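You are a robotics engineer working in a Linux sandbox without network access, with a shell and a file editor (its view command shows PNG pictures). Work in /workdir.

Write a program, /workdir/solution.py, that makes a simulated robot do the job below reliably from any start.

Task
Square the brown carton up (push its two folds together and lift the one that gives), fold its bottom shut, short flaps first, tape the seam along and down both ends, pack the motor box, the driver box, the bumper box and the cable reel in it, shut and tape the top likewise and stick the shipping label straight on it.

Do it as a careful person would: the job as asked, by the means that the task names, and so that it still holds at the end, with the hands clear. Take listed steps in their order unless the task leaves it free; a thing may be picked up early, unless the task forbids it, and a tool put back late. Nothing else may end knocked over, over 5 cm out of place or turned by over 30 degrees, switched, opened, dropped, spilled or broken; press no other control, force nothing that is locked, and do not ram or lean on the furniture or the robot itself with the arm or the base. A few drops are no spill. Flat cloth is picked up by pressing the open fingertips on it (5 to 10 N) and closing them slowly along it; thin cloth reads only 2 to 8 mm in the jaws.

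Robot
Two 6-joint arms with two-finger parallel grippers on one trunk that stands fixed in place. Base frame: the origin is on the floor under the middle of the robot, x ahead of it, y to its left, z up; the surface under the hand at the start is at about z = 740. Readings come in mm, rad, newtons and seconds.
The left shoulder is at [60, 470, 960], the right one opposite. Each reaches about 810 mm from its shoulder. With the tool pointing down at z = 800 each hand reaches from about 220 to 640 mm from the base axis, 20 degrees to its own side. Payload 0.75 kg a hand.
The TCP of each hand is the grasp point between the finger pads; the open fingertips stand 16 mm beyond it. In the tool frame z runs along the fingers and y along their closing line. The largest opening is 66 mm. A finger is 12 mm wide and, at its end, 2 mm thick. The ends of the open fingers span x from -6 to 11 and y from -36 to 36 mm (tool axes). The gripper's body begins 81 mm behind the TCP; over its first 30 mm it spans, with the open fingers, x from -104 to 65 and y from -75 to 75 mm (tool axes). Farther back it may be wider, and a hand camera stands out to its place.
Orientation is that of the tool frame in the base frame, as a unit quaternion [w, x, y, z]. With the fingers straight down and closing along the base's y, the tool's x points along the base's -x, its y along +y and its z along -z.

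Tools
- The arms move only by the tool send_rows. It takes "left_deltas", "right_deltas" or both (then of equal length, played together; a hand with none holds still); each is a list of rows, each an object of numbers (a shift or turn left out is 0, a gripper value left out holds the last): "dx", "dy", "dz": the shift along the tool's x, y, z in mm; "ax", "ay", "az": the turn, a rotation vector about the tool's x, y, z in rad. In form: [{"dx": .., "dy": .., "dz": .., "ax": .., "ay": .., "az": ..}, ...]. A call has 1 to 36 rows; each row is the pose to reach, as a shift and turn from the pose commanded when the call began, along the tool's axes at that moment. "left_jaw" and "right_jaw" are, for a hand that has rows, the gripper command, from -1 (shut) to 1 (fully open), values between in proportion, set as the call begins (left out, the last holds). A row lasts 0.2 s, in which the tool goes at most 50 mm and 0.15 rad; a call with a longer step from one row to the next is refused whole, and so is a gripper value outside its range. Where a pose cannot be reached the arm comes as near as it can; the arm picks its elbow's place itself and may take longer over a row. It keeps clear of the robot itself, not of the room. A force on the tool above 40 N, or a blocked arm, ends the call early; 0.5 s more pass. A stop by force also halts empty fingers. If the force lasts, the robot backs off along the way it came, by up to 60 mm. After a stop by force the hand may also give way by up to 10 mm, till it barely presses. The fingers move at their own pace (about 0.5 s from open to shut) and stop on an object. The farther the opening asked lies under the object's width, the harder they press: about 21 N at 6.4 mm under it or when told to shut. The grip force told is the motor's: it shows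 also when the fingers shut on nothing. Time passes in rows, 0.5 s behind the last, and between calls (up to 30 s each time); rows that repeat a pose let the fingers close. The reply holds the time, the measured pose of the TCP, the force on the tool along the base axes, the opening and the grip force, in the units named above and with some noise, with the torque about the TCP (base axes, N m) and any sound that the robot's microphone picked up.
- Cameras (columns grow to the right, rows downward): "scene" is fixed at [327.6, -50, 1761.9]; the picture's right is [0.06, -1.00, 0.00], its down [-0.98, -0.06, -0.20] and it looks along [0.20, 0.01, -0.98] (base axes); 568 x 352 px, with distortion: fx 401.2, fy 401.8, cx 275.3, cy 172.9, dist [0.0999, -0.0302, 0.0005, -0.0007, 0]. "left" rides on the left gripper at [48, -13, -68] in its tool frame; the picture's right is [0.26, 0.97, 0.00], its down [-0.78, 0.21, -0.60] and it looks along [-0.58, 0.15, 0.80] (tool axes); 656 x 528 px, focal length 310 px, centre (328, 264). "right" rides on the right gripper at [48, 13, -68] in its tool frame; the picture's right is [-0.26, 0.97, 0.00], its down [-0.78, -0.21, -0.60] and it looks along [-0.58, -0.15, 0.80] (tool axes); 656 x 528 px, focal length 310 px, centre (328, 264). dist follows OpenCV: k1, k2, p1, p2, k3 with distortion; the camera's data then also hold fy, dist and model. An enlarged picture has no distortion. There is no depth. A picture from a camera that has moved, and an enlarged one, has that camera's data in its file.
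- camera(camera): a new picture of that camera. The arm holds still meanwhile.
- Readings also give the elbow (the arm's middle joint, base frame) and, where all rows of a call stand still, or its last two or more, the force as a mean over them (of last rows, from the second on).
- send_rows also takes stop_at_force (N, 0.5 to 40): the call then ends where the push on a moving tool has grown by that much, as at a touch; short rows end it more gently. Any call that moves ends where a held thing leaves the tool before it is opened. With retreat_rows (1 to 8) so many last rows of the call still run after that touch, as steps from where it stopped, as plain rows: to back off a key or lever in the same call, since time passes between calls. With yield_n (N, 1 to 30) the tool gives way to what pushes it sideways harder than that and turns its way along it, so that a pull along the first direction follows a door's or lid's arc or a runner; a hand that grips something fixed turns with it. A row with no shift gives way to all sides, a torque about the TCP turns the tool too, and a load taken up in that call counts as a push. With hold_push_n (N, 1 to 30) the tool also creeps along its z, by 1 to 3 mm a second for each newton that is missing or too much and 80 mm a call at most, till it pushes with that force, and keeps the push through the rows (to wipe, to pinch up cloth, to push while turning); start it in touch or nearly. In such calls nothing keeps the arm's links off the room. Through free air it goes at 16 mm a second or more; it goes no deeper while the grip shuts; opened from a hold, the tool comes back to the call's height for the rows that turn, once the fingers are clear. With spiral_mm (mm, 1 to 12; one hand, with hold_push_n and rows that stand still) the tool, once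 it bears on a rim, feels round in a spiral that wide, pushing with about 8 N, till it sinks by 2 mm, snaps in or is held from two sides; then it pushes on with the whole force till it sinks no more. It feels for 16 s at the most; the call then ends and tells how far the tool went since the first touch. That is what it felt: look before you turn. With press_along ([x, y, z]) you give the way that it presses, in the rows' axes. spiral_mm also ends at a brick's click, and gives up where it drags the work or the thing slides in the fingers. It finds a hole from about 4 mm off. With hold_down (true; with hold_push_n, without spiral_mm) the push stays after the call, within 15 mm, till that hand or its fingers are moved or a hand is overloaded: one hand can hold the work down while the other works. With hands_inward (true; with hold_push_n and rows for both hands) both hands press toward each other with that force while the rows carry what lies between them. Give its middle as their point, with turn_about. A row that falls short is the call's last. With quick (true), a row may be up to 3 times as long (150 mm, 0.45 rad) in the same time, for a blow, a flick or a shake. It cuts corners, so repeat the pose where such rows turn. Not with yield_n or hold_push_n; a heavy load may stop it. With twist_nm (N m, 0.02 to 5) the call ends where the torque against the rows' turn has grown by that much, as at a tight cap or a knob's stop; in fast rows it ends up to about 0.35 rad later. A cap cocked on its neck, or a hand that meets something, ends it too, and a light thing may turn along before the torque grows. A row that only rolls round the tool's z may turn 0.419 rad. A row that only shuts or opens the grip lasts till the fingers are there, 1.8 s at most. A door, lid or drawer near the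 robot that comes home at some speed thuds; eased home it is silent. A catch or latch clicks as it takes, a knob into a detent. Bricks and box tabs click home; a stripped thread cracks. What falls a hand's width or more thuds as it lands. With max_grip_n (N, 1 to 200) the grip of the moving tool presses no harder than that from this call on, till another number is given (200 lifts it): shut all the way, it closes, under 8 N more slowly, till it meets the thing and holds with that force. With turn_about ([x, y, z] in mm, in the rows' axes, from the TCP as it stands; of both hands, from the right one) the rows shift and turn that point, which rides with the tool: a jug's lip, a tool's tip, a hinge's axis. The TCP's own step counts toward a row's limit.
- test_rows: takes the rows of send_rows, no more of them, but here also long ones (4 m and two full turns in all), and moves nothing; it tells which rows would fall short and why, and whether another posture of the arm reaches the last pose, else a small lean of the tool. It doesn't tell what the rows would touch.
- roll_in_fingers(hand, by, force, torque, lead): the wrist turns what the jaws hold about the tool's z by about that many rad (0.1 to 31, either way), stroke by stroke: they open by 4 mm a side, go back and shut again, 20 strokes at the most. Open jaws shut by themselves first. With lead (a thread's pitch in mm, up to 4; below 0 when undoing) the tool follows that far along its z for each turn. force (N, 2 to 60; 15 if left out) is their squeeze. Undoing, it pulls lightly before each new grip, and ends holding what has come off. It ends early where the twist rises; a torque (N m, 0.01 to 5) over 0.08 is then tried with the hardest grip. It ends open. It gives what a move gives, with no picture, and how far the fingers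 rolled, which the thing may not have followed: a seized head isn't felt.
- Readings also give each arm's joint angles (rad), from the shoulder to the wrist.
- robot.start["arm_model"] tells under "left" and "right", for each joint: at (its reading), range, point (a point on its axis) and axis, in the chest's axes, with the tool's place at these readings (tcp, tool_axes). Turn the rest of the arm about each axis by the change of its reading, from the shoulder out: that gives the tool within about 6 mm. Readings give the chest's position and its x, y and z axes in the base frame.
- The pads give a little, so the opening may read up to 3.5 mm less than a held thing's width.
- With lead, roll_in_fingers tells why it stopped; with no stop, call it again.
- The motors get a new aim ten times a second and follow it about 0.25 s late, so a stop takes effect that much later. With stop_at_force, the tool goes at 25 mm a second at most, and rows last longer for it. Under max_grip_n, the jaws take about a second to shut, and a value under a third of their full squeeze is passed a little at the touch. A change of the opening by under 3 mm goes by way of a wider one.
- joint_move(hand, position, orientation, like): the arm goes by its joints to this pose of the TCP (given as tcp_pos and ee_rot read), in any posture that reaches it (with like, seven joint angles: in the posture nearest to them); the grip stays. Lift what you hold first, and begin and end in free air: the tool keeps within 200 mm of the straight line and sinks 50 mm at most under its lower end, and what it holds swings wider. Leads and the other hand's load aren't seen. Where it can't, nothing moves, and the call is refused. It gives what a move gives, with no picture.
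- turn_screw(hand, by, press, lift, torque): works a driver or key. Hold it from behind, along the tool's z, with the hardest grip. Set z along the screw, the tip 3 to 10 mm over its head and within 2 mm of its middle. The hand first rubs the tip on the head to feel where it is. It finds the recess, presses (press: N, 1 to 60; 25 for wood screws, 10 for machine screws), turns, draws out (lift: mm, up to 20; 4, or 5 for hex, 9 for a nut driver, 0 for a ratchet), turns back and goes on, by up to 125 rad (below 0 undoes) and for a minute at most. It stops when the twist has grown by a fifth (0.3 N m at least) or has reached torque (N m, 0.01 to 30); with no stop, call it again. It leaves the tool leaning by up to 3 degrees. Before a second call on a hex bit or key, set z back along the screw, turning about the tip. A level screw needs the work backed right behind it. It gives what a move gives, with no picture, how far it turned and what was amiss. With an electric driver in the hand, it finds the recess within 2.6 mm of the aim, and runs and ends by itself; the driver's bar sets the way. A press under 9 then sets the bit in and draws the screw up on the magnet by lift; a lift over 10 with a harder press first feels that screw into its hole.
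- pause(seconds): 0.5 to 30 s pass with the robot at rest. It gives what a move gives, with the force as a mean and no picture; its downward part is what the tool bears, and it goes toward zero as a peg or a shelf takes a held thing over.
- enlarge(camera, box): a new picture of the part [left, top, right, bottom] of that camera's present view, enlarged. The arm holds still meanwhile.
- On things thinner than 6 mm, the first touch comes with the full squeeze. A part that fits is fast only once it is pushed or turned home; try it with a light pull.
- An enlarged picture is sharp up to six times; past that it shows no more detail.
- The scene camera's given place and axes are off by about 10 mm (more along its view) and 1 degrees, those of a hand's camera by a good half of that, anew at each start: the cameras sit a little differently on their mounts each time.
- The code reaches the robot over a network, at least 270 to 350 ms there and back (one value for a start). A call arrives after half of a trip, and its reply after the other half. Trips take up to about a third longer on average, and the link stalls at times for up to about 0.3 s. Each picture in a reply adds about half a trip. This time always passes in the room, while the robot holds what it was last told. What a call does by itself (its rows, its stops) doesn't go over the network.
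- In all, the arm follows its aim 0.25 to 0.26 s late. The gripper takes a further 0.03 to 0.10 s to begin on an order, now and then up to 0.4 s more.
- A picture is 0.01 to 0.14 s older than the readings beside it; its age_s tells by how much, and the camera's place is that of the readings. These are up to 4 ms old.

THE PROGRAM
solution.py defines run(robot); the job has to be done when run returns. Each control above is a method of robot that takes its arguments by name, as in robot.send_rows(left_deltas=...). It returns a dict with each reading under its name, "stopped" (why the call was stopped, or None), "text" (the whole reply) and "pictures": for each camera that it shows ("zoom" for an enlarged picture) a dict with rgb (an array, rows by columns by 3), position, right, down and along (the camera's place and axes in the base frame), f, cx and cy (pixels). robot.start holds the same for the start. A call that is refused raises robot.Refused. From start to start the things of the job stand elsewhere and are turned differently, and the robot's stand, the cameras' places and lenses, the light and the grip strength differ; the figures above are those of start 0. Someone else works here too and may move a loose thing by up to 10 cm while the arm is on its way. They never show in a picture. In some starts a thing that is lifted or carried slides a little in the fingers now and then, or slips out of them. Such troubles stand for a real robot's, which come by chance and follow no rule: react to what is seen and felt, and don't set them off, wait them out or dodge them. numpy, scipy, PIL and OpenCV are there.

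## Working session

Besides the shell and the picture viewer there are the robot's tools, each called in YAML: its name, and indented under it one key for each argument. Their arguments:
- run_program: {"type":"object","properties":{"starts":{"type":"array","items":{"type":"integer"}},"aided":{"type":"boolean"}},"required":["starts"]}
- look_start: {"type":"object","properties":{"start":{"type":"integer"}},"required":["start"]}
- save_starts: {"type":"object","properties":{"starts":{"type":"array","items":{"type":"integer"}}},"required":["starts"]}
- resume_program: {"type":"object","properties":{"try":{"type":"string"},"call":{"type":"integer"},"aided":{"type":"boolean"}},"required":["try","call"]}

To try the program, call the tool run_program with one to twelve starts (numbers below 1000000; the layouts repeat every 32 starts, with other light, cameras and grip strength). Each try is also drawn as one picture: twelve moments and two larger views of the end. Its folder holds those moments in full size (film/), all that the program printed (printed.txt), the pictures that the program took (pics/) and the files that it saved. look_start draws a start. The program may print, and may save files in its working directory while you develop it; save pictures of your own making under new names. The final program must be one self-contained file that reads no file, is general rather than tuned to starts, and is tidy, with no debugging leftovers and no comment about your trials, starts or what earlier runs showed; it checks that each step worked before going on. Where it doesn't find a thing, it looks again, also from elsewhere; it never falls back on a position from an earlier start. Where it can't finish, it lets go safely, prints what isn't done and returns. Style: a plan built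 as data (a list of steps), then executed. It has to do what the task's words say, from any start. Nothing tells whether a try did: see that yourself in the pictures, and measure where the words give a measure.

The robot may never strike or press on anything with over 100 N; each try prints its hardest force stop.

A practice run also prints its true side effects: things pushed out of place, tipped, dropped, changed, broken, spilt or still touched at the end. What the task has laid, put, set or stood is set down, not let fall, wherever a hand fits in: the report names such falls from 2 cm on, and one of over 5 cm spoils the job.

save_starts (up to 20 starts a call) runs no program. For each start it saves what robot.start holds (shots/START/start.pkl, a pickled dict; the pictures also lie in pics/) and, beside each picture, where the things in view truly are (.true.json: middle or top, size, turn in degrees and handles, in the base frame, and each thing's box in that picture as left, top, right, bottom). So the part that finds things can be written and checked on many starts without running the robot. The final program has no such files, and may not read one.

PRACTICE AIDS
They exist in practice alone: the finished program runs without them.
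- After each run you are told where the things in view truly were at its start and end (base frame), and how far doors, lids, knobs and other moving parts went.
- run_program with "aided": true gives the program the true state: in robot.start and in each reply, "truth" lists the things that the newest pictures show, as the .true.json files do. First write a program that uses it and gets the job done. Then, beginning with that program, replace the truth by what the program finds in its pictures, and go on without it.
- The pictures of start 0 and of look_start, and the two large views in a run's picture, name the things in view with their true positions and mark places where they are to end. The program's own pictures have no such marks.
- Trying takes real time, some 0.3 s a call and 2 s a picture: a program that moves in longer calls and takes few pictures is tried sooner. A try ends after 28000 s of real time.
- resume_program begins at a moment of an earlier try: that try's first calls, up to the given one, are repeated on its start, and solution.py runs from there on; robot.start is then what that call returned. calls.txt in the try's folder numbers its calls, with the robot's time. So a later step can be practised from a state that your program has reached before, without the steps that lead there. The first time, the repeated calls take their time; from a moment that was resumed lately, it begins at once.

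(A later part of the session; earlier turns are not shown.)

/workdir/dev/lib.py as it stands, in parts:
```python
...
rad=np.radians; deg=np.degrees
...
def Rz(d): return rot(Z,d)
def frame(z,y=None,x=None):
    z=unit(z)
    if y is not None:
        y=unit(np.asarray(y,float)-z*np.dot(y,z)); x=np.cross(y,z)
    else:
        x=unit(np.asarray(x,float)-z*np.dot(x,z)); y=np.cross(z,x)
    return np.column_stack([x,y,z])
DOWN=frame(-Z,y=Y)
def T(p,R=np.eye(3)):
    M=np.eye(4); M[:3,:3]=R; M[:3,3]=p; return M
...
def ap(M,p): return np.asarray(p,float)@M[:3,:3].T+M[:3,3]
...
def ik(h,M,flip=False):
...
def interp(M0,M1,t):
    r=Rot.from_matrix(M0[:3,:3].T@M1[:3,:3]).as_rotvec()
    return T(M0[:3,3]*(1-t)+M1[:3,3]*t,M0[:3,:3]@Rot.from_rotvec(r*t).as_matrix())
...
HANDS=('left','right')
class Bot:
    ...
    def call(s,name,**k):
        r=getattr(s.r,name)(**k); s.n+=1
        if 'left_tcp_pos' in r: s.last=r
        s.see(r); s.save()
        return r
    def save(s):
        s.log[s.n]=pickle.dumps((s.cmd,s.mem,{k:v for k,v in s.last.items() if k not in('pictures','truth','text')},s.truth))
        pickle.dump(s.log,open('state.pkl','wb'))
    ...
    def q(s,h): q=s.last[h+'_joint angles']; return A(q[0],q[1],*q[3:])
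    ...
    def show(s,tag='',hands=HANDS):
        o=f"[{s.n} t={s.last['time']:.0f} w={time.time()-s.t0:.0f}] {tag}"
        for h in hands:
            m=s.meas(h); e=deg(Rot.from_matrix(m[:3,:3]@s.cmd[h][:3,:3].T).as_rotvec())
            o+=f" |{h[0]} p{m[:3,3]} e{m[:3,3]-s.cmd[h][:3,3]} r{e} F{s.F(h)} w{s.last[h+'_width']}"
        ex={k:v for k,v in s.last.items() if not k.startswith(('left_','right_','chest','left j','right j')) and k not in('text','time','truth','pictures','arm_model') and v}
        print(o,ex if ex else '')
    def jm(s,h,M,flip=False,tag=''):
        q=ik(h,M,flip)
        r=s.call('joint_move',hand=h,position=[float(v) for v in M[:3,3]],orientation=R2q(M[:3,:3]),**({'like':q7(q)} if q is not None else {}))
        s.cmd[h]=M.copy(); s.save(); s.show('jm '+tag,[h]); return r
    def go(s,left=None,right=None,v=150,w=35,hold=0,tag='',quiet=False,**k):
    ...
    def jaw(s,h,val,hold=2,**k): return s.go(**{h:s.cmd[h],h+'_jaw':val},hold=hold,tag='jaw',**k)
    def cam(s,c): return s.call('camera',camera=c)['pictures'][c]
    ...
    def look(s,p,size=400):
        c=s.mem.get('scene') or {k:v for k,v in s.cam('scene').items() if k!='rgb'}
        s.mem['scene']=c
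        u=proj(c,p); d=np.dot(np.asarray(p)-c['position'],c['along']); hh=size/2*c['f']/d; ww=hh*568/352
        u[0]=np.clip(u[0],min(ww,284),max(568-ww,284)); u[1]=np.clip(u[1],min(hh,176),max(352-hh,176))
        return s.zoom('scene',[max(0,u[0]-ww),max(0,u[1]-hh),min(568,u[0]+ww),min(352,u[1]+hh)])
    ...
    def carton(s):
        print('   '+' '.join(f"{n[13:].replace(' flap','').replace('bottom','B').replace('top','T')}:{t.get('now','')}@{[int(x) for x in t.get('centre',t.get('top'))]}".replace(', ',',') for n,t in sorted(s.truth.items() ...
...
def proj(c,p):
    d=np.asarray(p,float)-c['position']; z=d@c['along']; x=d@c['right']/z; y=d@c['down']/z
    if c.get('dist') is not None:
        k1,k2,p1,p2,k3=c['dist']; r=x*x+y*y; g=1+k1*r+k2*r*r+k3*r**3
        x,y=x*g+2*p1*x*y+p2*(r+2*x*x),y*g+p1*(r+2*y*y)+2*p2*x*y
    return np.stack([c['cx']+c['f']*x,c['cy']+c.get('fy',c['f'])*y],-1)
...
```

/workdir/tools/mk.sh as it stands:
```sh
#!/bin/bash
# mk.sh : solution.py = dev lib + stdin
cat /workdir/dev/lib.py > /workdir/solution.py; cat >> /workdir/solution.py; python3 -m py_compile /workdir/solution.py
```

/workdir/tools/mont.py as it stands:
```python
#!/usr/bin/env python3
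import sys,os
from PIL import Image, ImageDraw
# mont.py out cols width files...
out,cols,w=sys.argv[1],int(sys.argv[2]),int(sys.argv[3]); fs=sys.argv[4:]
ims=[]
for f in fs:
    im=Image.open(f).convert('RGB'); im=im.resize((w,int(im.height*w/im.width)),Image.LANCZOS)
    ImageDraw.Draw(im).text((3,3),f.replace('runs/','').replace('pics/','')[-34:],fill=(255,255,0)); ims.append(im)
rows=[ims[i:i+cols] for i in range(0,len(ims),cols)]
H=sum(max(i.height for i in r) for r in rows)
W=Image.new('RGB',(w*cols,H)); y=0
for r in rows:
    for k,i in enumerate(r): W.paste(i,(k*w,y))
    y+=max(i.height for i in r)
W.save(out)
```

View /workdir/v/a.png

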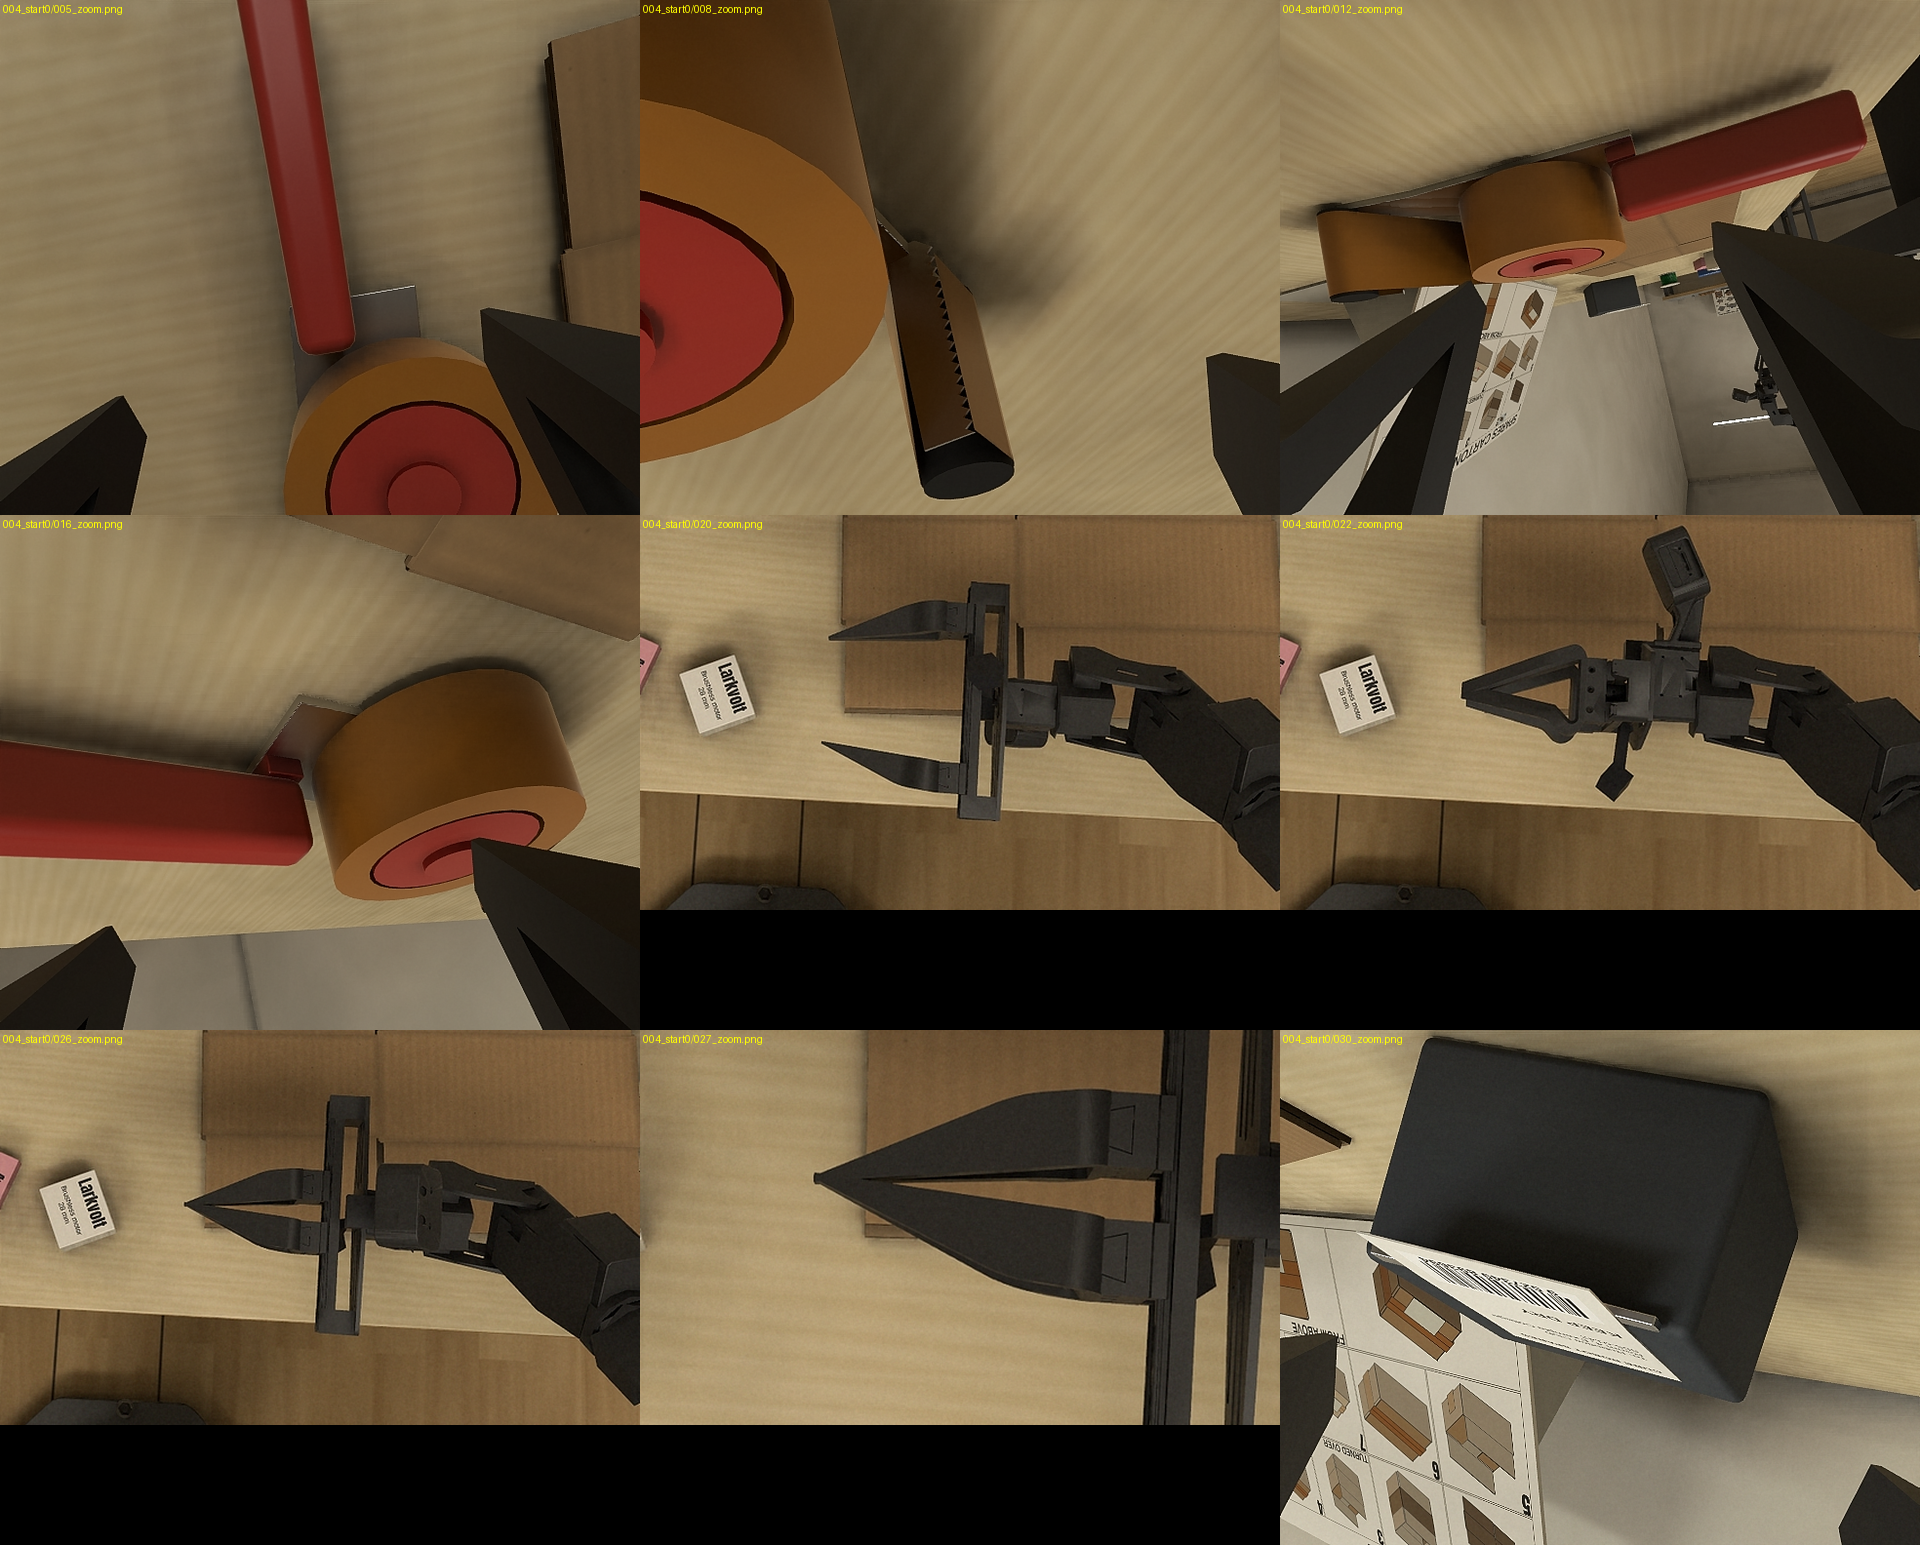

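```bash
cd /workdir && cat > /tmp/t.py <<'EOF'
import sys; sys.path.insert(0,'/workdir/dev')
from lib import *
import cv2
def rect(c,z,x0,x1,y0,y1,res):
    xs=np.arange(x1,x0,-res); ys=np.arange(y1,y0,-res)
    P=np.stack([*np.meshgrid(xs,ys,indexing='ij'),np.full((len(xs),len(ys)),z)],-1)
    u=proj(c,P).astype(np.float32); return cv2.remap(c['rgb'],u[...,0],u[...,1],cv2.INTER_LINEAR)
ims=[]
for i in range(32):
    s=pickle.load(open(f'/workdir/shots/{i}/start.pkl','rb'))
    im=rect(s['pictures']['scene'],740,100,900,-750,550,3.2).copy()
    for x in range(200,900,100):
        for y in range(-700,600,100): cv2.circle(im,(int((550-y)/3.2),int((900-x)/3.2)),2 if (x,y)==(400,0) else 0,(255,255,255),-1)
    cv2.putText(im,str(i),(5,20),0,.6,(255,255,0),2); ims.append(im)
    Tt={}
    for c in ('scene','left','right'):
        for t in json.load(open(f'shots/{i}/pics/000_{c}.true.json'))['things']: Tt[t['name']]=t
    if 'leaflet' in Tt: print(i,Tt['leaflet'])
W=np.vstack([np.hstack(ims[k:k+4]) for k in range(0,32,4)]); cv2.imwrite('v/a.png',W[...,::-1])
c=json.load(open('runs/003_start0/pics/012_zoom.json')); c['rgb']=cv2.imread('runs/003_start0/pics/012_zoom.png')[...,::-1]
c2=json.load(open('runs/003_start0/pics/013_zoom.json')); c2['rgb']=cv2.imread('runs/003_start0/pics/013_zoom.png')[...,::-1]
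o=[]
for cc,z in ((c,785),(c2,795)):
    im=rect(cc,z,360,720,-640,-440,.33333).copy()
    for x in range(360,720,20):
        cv2.putText(im,str(x),(0,(720-x)*3),0,.4,(255,255,0),1)
        for y in range(-640,-440,20): cv2.circle(im,((-440-y)*3,(720-x)*3),1,(255,255,255),-1)
    for y in range(-640,-440,20): cv2.putText(im,str(y),((-440-y)*3-15,12),0,.4,(255,255,0),1)
    o.append(im)
cv2.imwrite('v/b.png',np.hstack(o)[...,::-1])
EOF
python3 /tmp/t.py
```

```text
2 {'name': 'leaflet', 'centre': [795.0, -237.0, 873.0], 'size': [420.0, 193.0, 265.0], 'yaw': -90.0, 'tilt': 0, 'foot_top_z': [740.0, 1005.0], 'box': [306, 279, 635, 528]}
18 {'name': 'leaflet', 'centre': [691.0, -188.0, 873.0], 'size': [420.0, 193.0, 265.0], 'yaw': -93.0, 'tilt': 0, 'foot_top_z': [740.0, 1005.0], 'box': [178, 255, 588, 528]}
```

View /workdir/v/a.png

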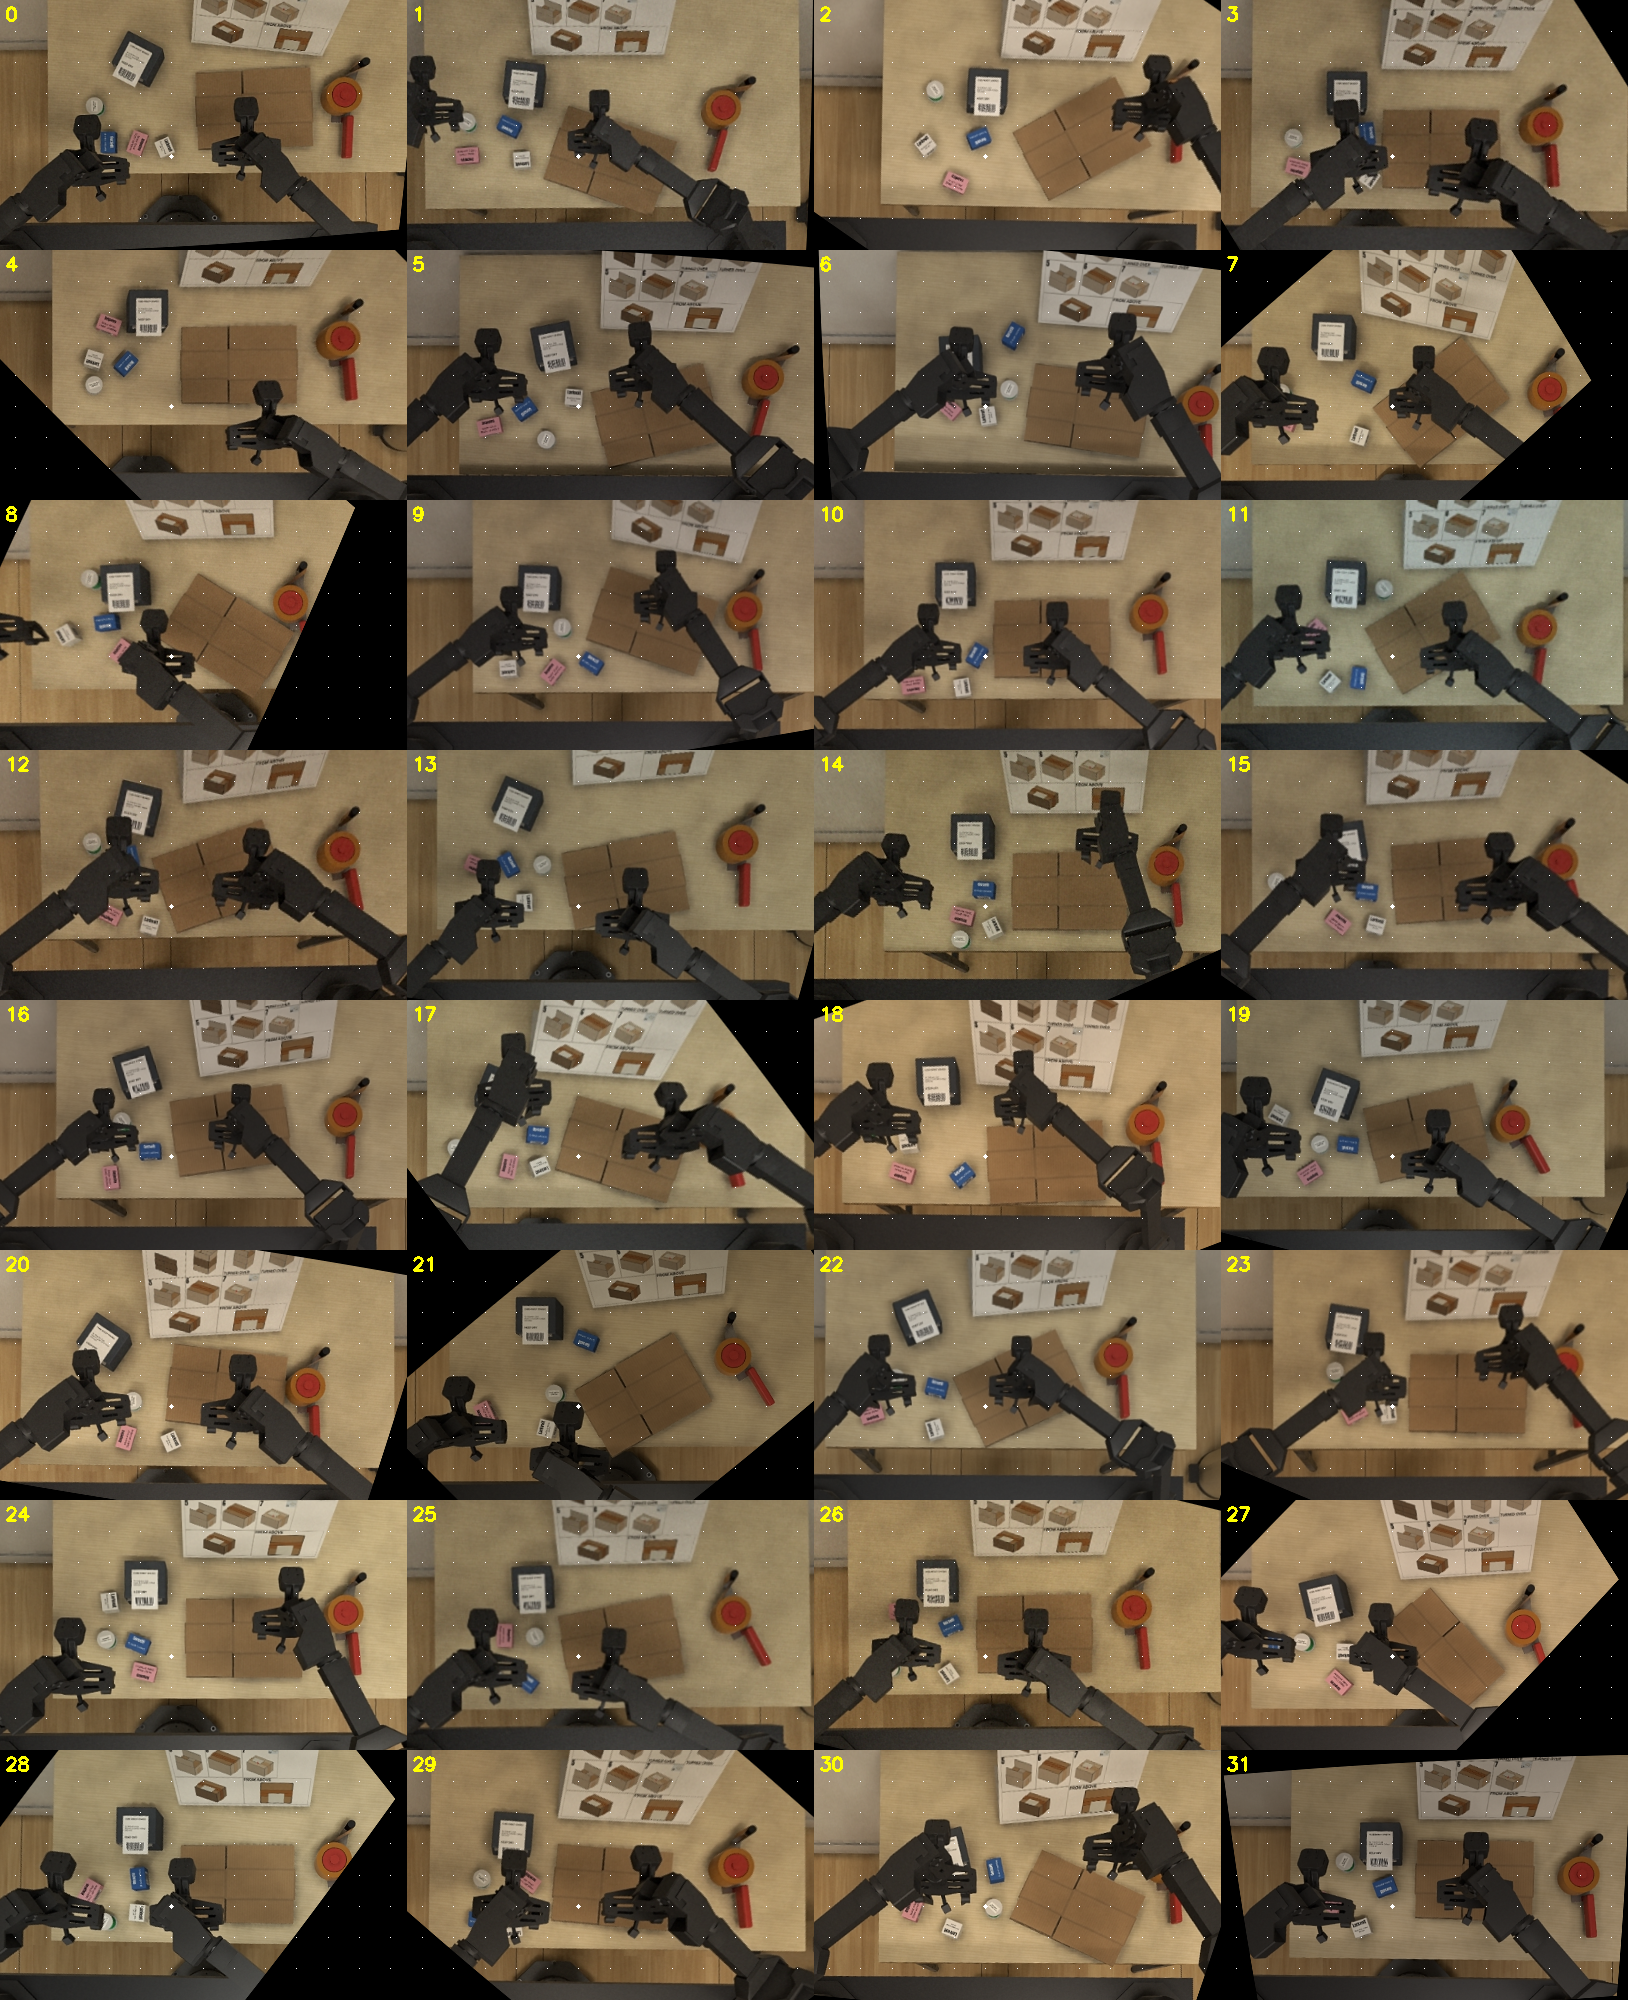

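View /workdir/v/b.png

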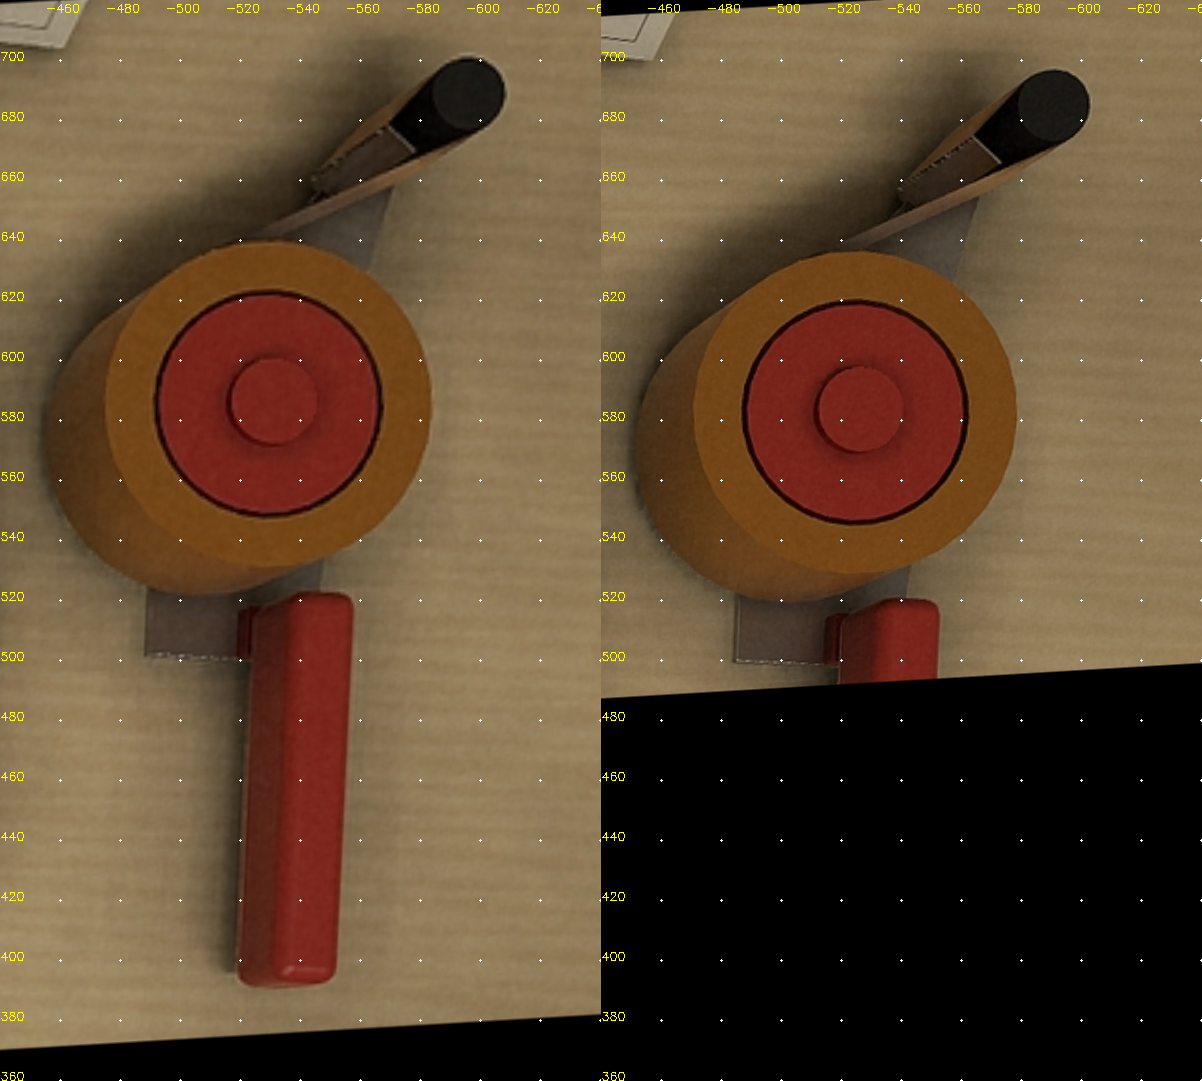

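```bash
cd /workdir && tools/mk.sh <<'EOF'
def run(robot):
    b=Bot(robot)
    C=T([531,-188.5,740],Rz(1.9))   # front wall centre
    RL=C[:3,:3]@frame([0.45,-0.62,-0.65],y=X)
    RR=C[:3,:3]@frame([0,0.25,-1],y=-X)
    print(ik('left',T(ap(C,[0,135,20]),RL)),ik('right',T(ap(C,[0,-280,20]),RR)))
    b.jaw('left',-1)
    b.jm('left',T(ap(C,[-10,140,100]),RL))
    b.jm('right',T(ap(C,[-45,-283,120]),RR))
    b.jaw('right',-1)
    for z in (40,25,20,15,10,5,0,10,15,20):
        b.go(left=T(ap(C,[-10,140,z]),RL),right=T(ap(C,[-45,-283,z+5]),RR),hold=2,tag=f'z{z}')
    b.look(ap(C,[0,-75,0]),330); b.carton()
    b.cam('left'); b.cam('right')
    for d in (8,16,22):
        b.go(left=T(ap(C,[-10,140-d,17]),RL),right=T(ap(C,[-45,-283+d,22]),RR),hold=2,tag=f'd{d}')
    b.look(ap(C,[0,-75,0]),330); b.carton()
    for a in (10,20,35,50,70,90):
        b.go(right=T(ap(C,[-45,-111-150*np.cos(rad(a)),22+130*np.sin(rad(a))]),RR),v=40,hold=2,tag=f'a{a}')
        b.look(ap(C,[0,-75,0]),400); b.carton()
    b.go(right=T(ap(C,[-45,-260,160]),RR),v=60,hold=2,tag=f'back')
    b.look(ap(C,[0,-75,0]),400); b.carton()
EOF
```

```text
(no output)
```

run_program:
  starts: [0]
  aided: true

```text
start 0: the program ran to its end; ended at 51 s after 36 calls; force stops 0; side effects: none; picture: runs/005_start0/film.png
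truly, at the start (base frame, mm): motor box middle [410.0, 20.0, 759.0], turned -157.0 degrees; brown carton inside top [489.0, -190.0, 818.0], turned -88.0 degrees; driver box middle [425.0, 108.0, 751.0], turned 159.0 degrees; bumper box middle [428.0, 198.0, 756.0], turned 180.0 degrees; cable reel middle [541.0, 239.0, 757.0], turned 179.0 degrees; shipping label middle [655.0, 112.0, 815.0], turned -118.0 degrees; brown carton left bottom flap middle [447.0, -156.0, 748.0], turned to 0.0 degrees (shut 90.0, open 0.0); brown carton front bottom flap middle [445.0, -191.0, 742.0], turned to 0.0 degrees (shut 90.0, open 0.0); brown carton left wall middle [530.0, -154.0, 748.0], turned to 2.0 degrees (shut 90.0, open 0.0); brown carton back bottom flap middle [449.0, -341.0, 751.0], turned to 0.0 degrees (shut 90.0, open 0.0); brown carton back wall middle [535.0, -339.0, 751.0], turned to 178.0 degrees (shut 90.0, open 0.0); brown carton left top flap middle [612.0, -151.0, 748.0], turned to 0.0 degrees (shut 90.0, open 0.0); brown carton front top flap middle [617.0, -186.0, 742.0], turned to 0.0 degrees (shut 90.0, open 0.0); brown carton back top flap middle [622.0, -336.0, 751.0], turned to 0.0 degrees (shut 90.0, open 0.0); label feeder middle [678.0, 100.0, 777.0], turned -118.0 degrees; red tape gun middle [527.0, -537.0, 769.0], turned -3.0 degrees
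truly, at the end (base frame, mm): brown carton middle [532.0, -186.0, 742.0], turned -89.0 degrees; motor box middle [410.0, 20.0, 759.0], turned -157.0 degrees; brown carton inside top [489.0, -187.0, 818.0], turned -89.0 degrees; driver box middle [425.0, 108.0, 751.0], turned 159.0 degrees; bumper box middle [428.0, 198.0, 756.0], turned 180.0 degrees; cable reel middle [541.0, 239.0, 757.0], turned 179.0 degrees; shipping label middle [655.0, 112.0, 815.0], turned -118.0 degrees; brown carton left wall middle [531.0, -151.0, 748.0], turned to 2.0 degrees (shut 90.0, open 0.0); brown carton left top flap middle [613.0, -149.0, 748.0], turned to 0.0 degrees (shut 90.0, open 0.0); brown carton left bottom flap middle [448.0, -153.0, 748.0], turned to 0.0 degrees (shut 90.0, open 0.0); red tape gun middle [528.0, -537.0, 769.0], turned -3.0 degrees; brown carton front top flap middle [618.0, -184.0, 742.0], turned to 0.0 degrees (shut 90.0, open 0.0); brown carton right bottom flap middle [453.0, -373.0, 744.0], turned to -0.0 degrees (shut 90.0, open 0.0); brown carton front bottom flap middle [445.0, -188.0, 742.0], turned to 0.0 degrees (shut 90.0, open 0.0); brown carton right wall middle [536.0, -371.0, 744.0], turned to 2.0 degrees (shut 90.0, open 0.0); brown carton back bottom flap middle [449.0, -338.0, 751.0], turned to 0.0 degrees (shut 90.0, open 0.0)
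truly, parts that move: brown carton left bottom flap turns from 90 (shut) to 0 (open) degrees: 0 at the start, 0 to 0 on the way, 0 at the end; brown carton front bottom flap turns from 90 (shut) to 0 (open) degrees: 0 at the start, 0 to 0 on the way, 0 at the end; brown carton left wall turns from 90 (shut) to 0 (open) degrees: 2 at the start, 2 to 2 on the way, 2 at the end; brown carton back bottom flap turns from 90 (shut) to 0 (open) degrees: 0 at the start, 0 to 0 on the way, 0 at the end; brown carton back wall turns from 90 (shut) to 0 (open) degrees: 178 at the start, 178 to 178 on the way, 178 at the end; brown carton left top flap turns from 90 (shut) to 0 (open) degrees: 0 at the start, 0 to 0 on the way, 0 at the end; brown carton front top flap turns from 90 (shut) to 0 (open) degrees: 0 at the start, 0 to 0 on the way, 0 at the end; brown carton back top flap turns from 90 (shut) to 0 (open) degrees: 0 at the start, 0 to 0 on the way, 0 at the end
 r[0.1 2.1 0.1] F[ 0.8 -1.1 -3.8] w0.0 
   :@[532,-186,742] back B:0.0@[449,-338,751] back T:0.0@[622,-336,751] back wall:178.0@[535,-336,751] front B:0.0@[445,-191,742] front T:0.0@[618,-184,742] inside:@[489,-187,818] left B:0.0@[448,-153,748] left T:0.0@[613,-149,748] left wall:2.0@[531,-151,748] right B:-0.0@[453,-373,744] right wall:2.0@[536,-371,744]
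[27 t=37 w=39] a35 |r p[ 485.3 -426.1  819.9] e[ -8.5  -2.4 -16.7] r[-0.   2.3  0.1] F[-1.4 -0.1 -3.8] w0.0 
   :@[532,-186,742] back B:0.0@[449,-338,751] back T:0.0@[622,-336,751] back wall:178.0@[535,-336,751] front B:0.0@[445,-191,742] front T:0.0@[618,-184,742] inside:@[489,-187,818] left B:0.0@[448,-153,748] left T:0.0@[613,-149,748] left wall:2.0@[531,-151,748] right B:-0.0@[453,-373,744] right wall:2.0@[536,-371,744]
[29 t=40 w=43] a50 |r p[ 484.6 -400.2  844.2] e[ -8.3  -2.9 -17.4] r[-0.2  2.3 -0.1] F[-0.5 -0.2 -3.4] w0.0 
   :@[532,-186,742] back B:0.0@[449,-338,751] back T:0.0@[622,-336,751] back wall:178.0@[535,-336,751] front B:0.0@[445,-188,742] front T:0.0@[618,-184,742] inside:@[489,-187,818] left B:0.0@[448,-153,748] left T:0.0@[613,-149,748] left wall:2.0@[531,-151,748] right B:-0.0@[453,-373,744] right wall:2.0@[536,-371,744]
[31 t=43 w=47] a70 |r p[ 484.5 -354.9  865.5] e[ -6.9  -2.7 -18.7] r[-0.4  2.4  0. ] F[ 0.4  0.7 -4.1] w0.0 
   :@[532,-186,742] back B:0.0@[449,-338,751] back T:0.0@[622,-336,751] back wall:178.0@[535,-336,751] front B:0.0@[445,-188,742] front T:0.0@[618,-184,742] inside:@[489,-187,818] left B:0.0@[448,-153,748] left T:0.0@[613,-149,748] left wall:2.0@[531,-151,748] right B:-0.0@[453,-373,744] right wall:2.0@[536,-371,744]
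[33 t=46 w=50] a90 |r p[ 485.3 -304.6  881.8] e[ -4.4  -3.7 -10.2] r[-0.5  1.3  0.1] F[-5.1 -1.6 -1.4] w0.0 
   :@[532,-186,742] back B:0.0@[449,-338,751] back T:0.0@[622,-336,751] back wall:178.0@[535,-336,751] front B:0.0@[445,-188,742] front T:0.0@[618,-184,742] inside:@[489,-187,818] left B:0.0@[448,-153,748] left T:0.0@[613,-149,748] left wall:2.0@[531,-151,748] right B:-0.0@[453,-373,744] right wall:2.0@[536,-371,744]
[35 t=50 w=53] back |r p[ 488.4 -448.1  884.1] e[ -6.2   1.7 -15.9] r[ 0.1  2.1 -0.1] F[-0.7  1.6 -2. ] w0.0 
   :@[532,-186,742] back B:0.0@[449,-338,751] back T:0.0@[622,-336,751] back wall:178.0@[535,-336,751] front B:0.0@[445,-188,742] front T:0.0@[618,-184,742] inside:@[489,-187,818] left B:0.0@[448,-153,748] left T:0.0@[613,-149,748] left wall:2.0@[531,-151,748] right B:-0.0@[453,-373,744] right wall:2.0@[536,-371,744]
```

```bash
cd /workdir; grep -v '^   ' runs/005_start0/printed.txt | head -22; P=runs/005_start0/pics; tools/mont.py v/a.png 3 560 $(ls $P/*.png | sed -n 4,9p)
```

```text
[ 0.8  1.1  1.   0.4  0.2 -0.9] [-0.1  0.7  1.5  0.3  1.  -1.9]
[1 t=2 w=1] jaw |l p[ 324.2  140.5 1009.7] e[-0.2  0.1  0. ] r[ 0.1 -0.  -0. ] F[ 0.   0.1 -0.4] w0.0 
[2 t=4 w=3] jm  |l p[508.8 -44.4 823. ] e[ -7.6   4.5 -17. ] r[1.6 1.9 0.1] F[-6.6  6.1  2. ] w0.0 
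[3 t=7 w=5] jm  |r p[ 493.7 -471.6  857.1] e[-1.7  1.2 -2.9] r[-0.2  0.8 -0.1] F[0.7 0.  2.2] w65.9 
[4 t=9 w=7] jaw |r p[ 493.4 -471.7  854.5] e[-2.   1.1 -5.5] r[-0.3  0.7 -0.2] F[1.6 0.4 1.1] w0.0 
[5 t=11 w=9] z40 |l p[509.  -43.9 764.3] e[ -7.4   5.  -15.7] r[ 1.5  1.5 -0.2] F[-7.3  4.2  3.9] w0.0 |r p[ 493.6 -471.8  781.5] e[-1.8  1.  -3.5] r[-0.2  0.4 -0.1] F[ 0.5 -0.1  2. ] w0.0 
[6 t=12 w=10] z25 |l p[509.7 -44.4 753.3] e[ -6.7   4.5 -11.7] r[ 1.   1.4 -0.1] F[-8.2  5.2  6.9] w0.0 |r p[ 493.3 -471.7  766.2] e[-2.1  1.1 -3.8] r[-0.2  0.4 -0.1] F[0.3 1.  2.3] w0.0 
[7 t=14 w=12] z20 |l p[511.4 -46.1 753.1] e[-5.   2.8 -6.9] r[ 0.8  1.1 -0.1] F[-9.6  6.5 12. ] w0.0 |r p[ 492.9 -471.8  760.8] e[-2.5  1.  -4.2] r[-0.2  0.5 -0. ] F[-0.5 -0.3  2.6] w0.0 
[8 t=15 w=13] z15 |l p[512.7 -47.5 752.9] e[-3.7  1.4 -2.1] r[ 0.4  0.7 -0.1] F[-11.2   8.   13.5] w0.0 |r p[ 493.1 -471.5  758.5] e[-2.3  1.3 -1.5] r[-0.1  0.4 -0.1] F[-2.2  0.6  6.6] w0.0 
[9 t=16 w=14] z10 |l p[513.6 -48.5 752.8] e[-2.8  0.4  2.8] r[ 0.   0.4 -0.1] F[-12.4  10.1  18.3] w0.0 |r p[ 493.4 -471.5  758. ] e[-2.   1.3  3. ] r[-0.1  0.3 -0.2] F[-5.3 -0.1 15.9] w0.0 
[10 t=18 w=16] z5 |l p[515.1 -50.2 752.6] e[-1.3 -1.3  7.6] r[-0.2  0.1 -0.1] F[-14.   11.1  20.4] w0.0 |r p[ 493.7 -471.7  757.8] e[-1.7  1.1  7.8] r[ 0.   0.2 -0.2] F[-10.8   0.1  23.4] w0.0 
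[11 t=19 w=18] z0 |l p[516.  -51.5 752.2] e[-0.4 -2.6 12.2] r[-0.6 -0.2 -0.1] F[-14.7  12.5  23.5] w0.0 |r p[ 493.8 -471.8  757.7] e[-1.6  1.  12.7] r[ 0.1  0.1 -0.2] F[-14.4  -0.4  30.3] w0.0 
[12 t=21 w=19] z10 |l p[515.7 -51.5 752.6] e[-0.7 -2.6  2.6] r[-0.2 -0.4 -0.3] F[-3.3  4.   9.9] w0.0 |r p[ 493.5 -471.5  758.1] e[-1.9  1.3  3.1] r[ 0.3  0.2 -0.2] F[-8.1  0.3 18.4] w0.0 
[13 t=22 w=21] z15 |l p[515.7 -51.3 753. ] e[-0.7 -2.4 -2. ] r[-0.  -0.4 -0.2] F[ 2.9 -2.1  3.7] w0.0 |r p[ 493.2 -471.3  758.4] e[-2.2  1.5 -1.6] r[0.3 0.3 0. ] F[-3.4  1.1 10. ] w0.0 
[14 t=24 w=22] z20 |l p[515.3 -50.8 753.2] e[-1.1 -1.9 -6.8] r[ 0.1 -0.2 -0.3] F[ 7.2 -5.2  0. ] w0.0 |r p[ 493.  -471.2  758.5] e[-2.4  1.6 -6.5] r[0.1 0.4 0. ] F[1.8 1.3 2.7] w0.0 
[19 t=27 w=28] d8 |l p[516.9 -51.5 752.9] e[ 0.3  5.4 -4.1] r[0.6 0.4 0.1] F[-10.6  10.6  10.3] w0.0 |r p[ 493.5 -470.7  758.1] e[-1.6 -5.9 -3.9] r[-0.1  0.4 -0.3] F[ 0.8 -2.4  5.9] w0.0 
[20 t=28 w=29] d16 |l p[521.3 -56.3 753. ] e[ 4.4  8.6 -4. ] r[0.7 0.4 0.4] F[-10.   11.5  10.9] w0.0 |r p[ 493.6 -470.7  758. ] e[ -1.3 -13.9  -4. ] r[-0.2  0.2 -1.2] F[ 1.5 -5.1  7.9] w0.0 
[21 t=30 w=30] d22 |l p[523.4 -59.6 752.8] e[ 6.3 11.3 -4.2] r[0.8 0.3 0.7] F[-10.   12.2  10.3] w0.0 |r p[ 493.6 -470.8  757.9] e[ -1.1 -20.   -4.1] r[-0.6  0.1 -1.6] F[ 1.1 -7.7  9.8] w0.0 
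[23 t=32 w=34] a10 |r p[ 487.6 -450.1  770. ] e[ -7.   -1.5 -14.6] r[0.1 1.7 0. ] F[ 3.9 -1.2 -3.3] w0.0 
[25 t=34 w=36] a20 |r p[ 486.1 -443.5  790.8] e[ -8.3  -1.7 -15.7] r[0.1 2.1 0.1] F[ 0.8 -1.1 -3.8] w0.0 
[27 t=37 w=39] a35 |r p[ 485.3 -426.1  819.9] e[ -8.5  -2.4 -16.7] r[-0.   2.3  0.1] F[-1.4 -0.1 -3.8] w0.0 
[29 t=40 w=43] a50 |r p[ 484.6 -400.2  844.2] e[ -8.3  -2.9 -17.4] r[-0.2  2.3 -0.1] F[-0.5 -0.2 -3.4] w0.0 
```

View /workdir/v/a.png

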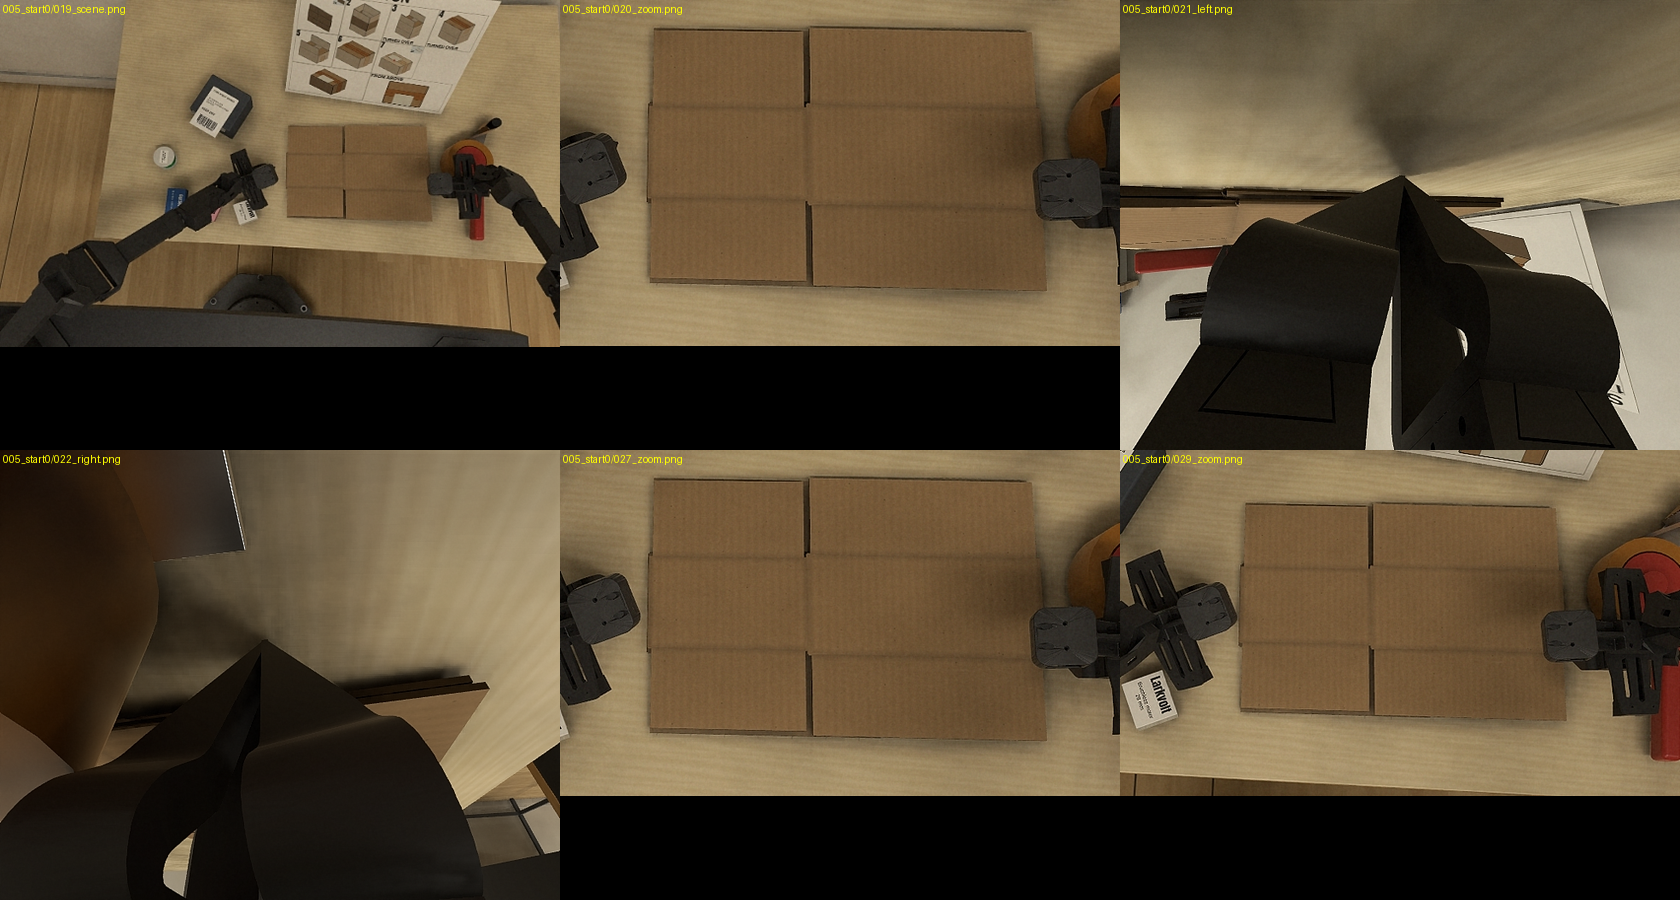

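```bash
cd /workdir && tools/mk.sh <<'EOF'
def run(robot):
    b=Bot(robot)
    rng=np.random.default_rng(int(abs(robot.start['left_tcp_pos'][0]*10)))
    b.jm('left',T([350,330,1050],DOWN)); b.jm('right',T([350,-330,1050],DOWN))
    def ok(h,M0,M1):
        s=1 if h=='left' else -1; q0=None
        for t in np.linspace(0,1,12):
            M=interp(M0,M1,t); q=ik(h,M)
            if q is None or q[4]<0.3 or q[4]>2.05 or q[2]<0.55 or q[2]>2.5 or abs(q[3])>2.3 or abs(q[5])>2.8: return False
            p=M[:3,3]
            if p[2]<930 or p[2]>1150 or s*p[1]<110 or p[0]>560 or p[0]<270 or s*p[1]>650: return False
            if q0 is not None and np.abs(q-q0).max()>.4: return False
            q0=q
        return True
    for i in range(60):
        tg={}
        for h in HANDS:
            while True:
                sc=(1,1,.15)[i%3]
                M=T(b.cmd[h][:3,3]+rng.normal(size=3)*70*sc,Rot.from_rotvec(rng.normal(size=3)*.45*sc).as_matrix()@b.cmd[h][:3,:3])
                if M[2,2]<0.05 and ok(h,b.cmd[h],M): break
            tg[h]=M
        b.go(**tg,quiet=True,v=200 if i%3<2 else 30,w=42 if i%3<2 else 10)
        if i%15==0:
            b.show()
            for k in (1,4): b.call('pause',seconds=k); b.show()
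    print(' '*3000)
EOF
```

```text
(no output)
```

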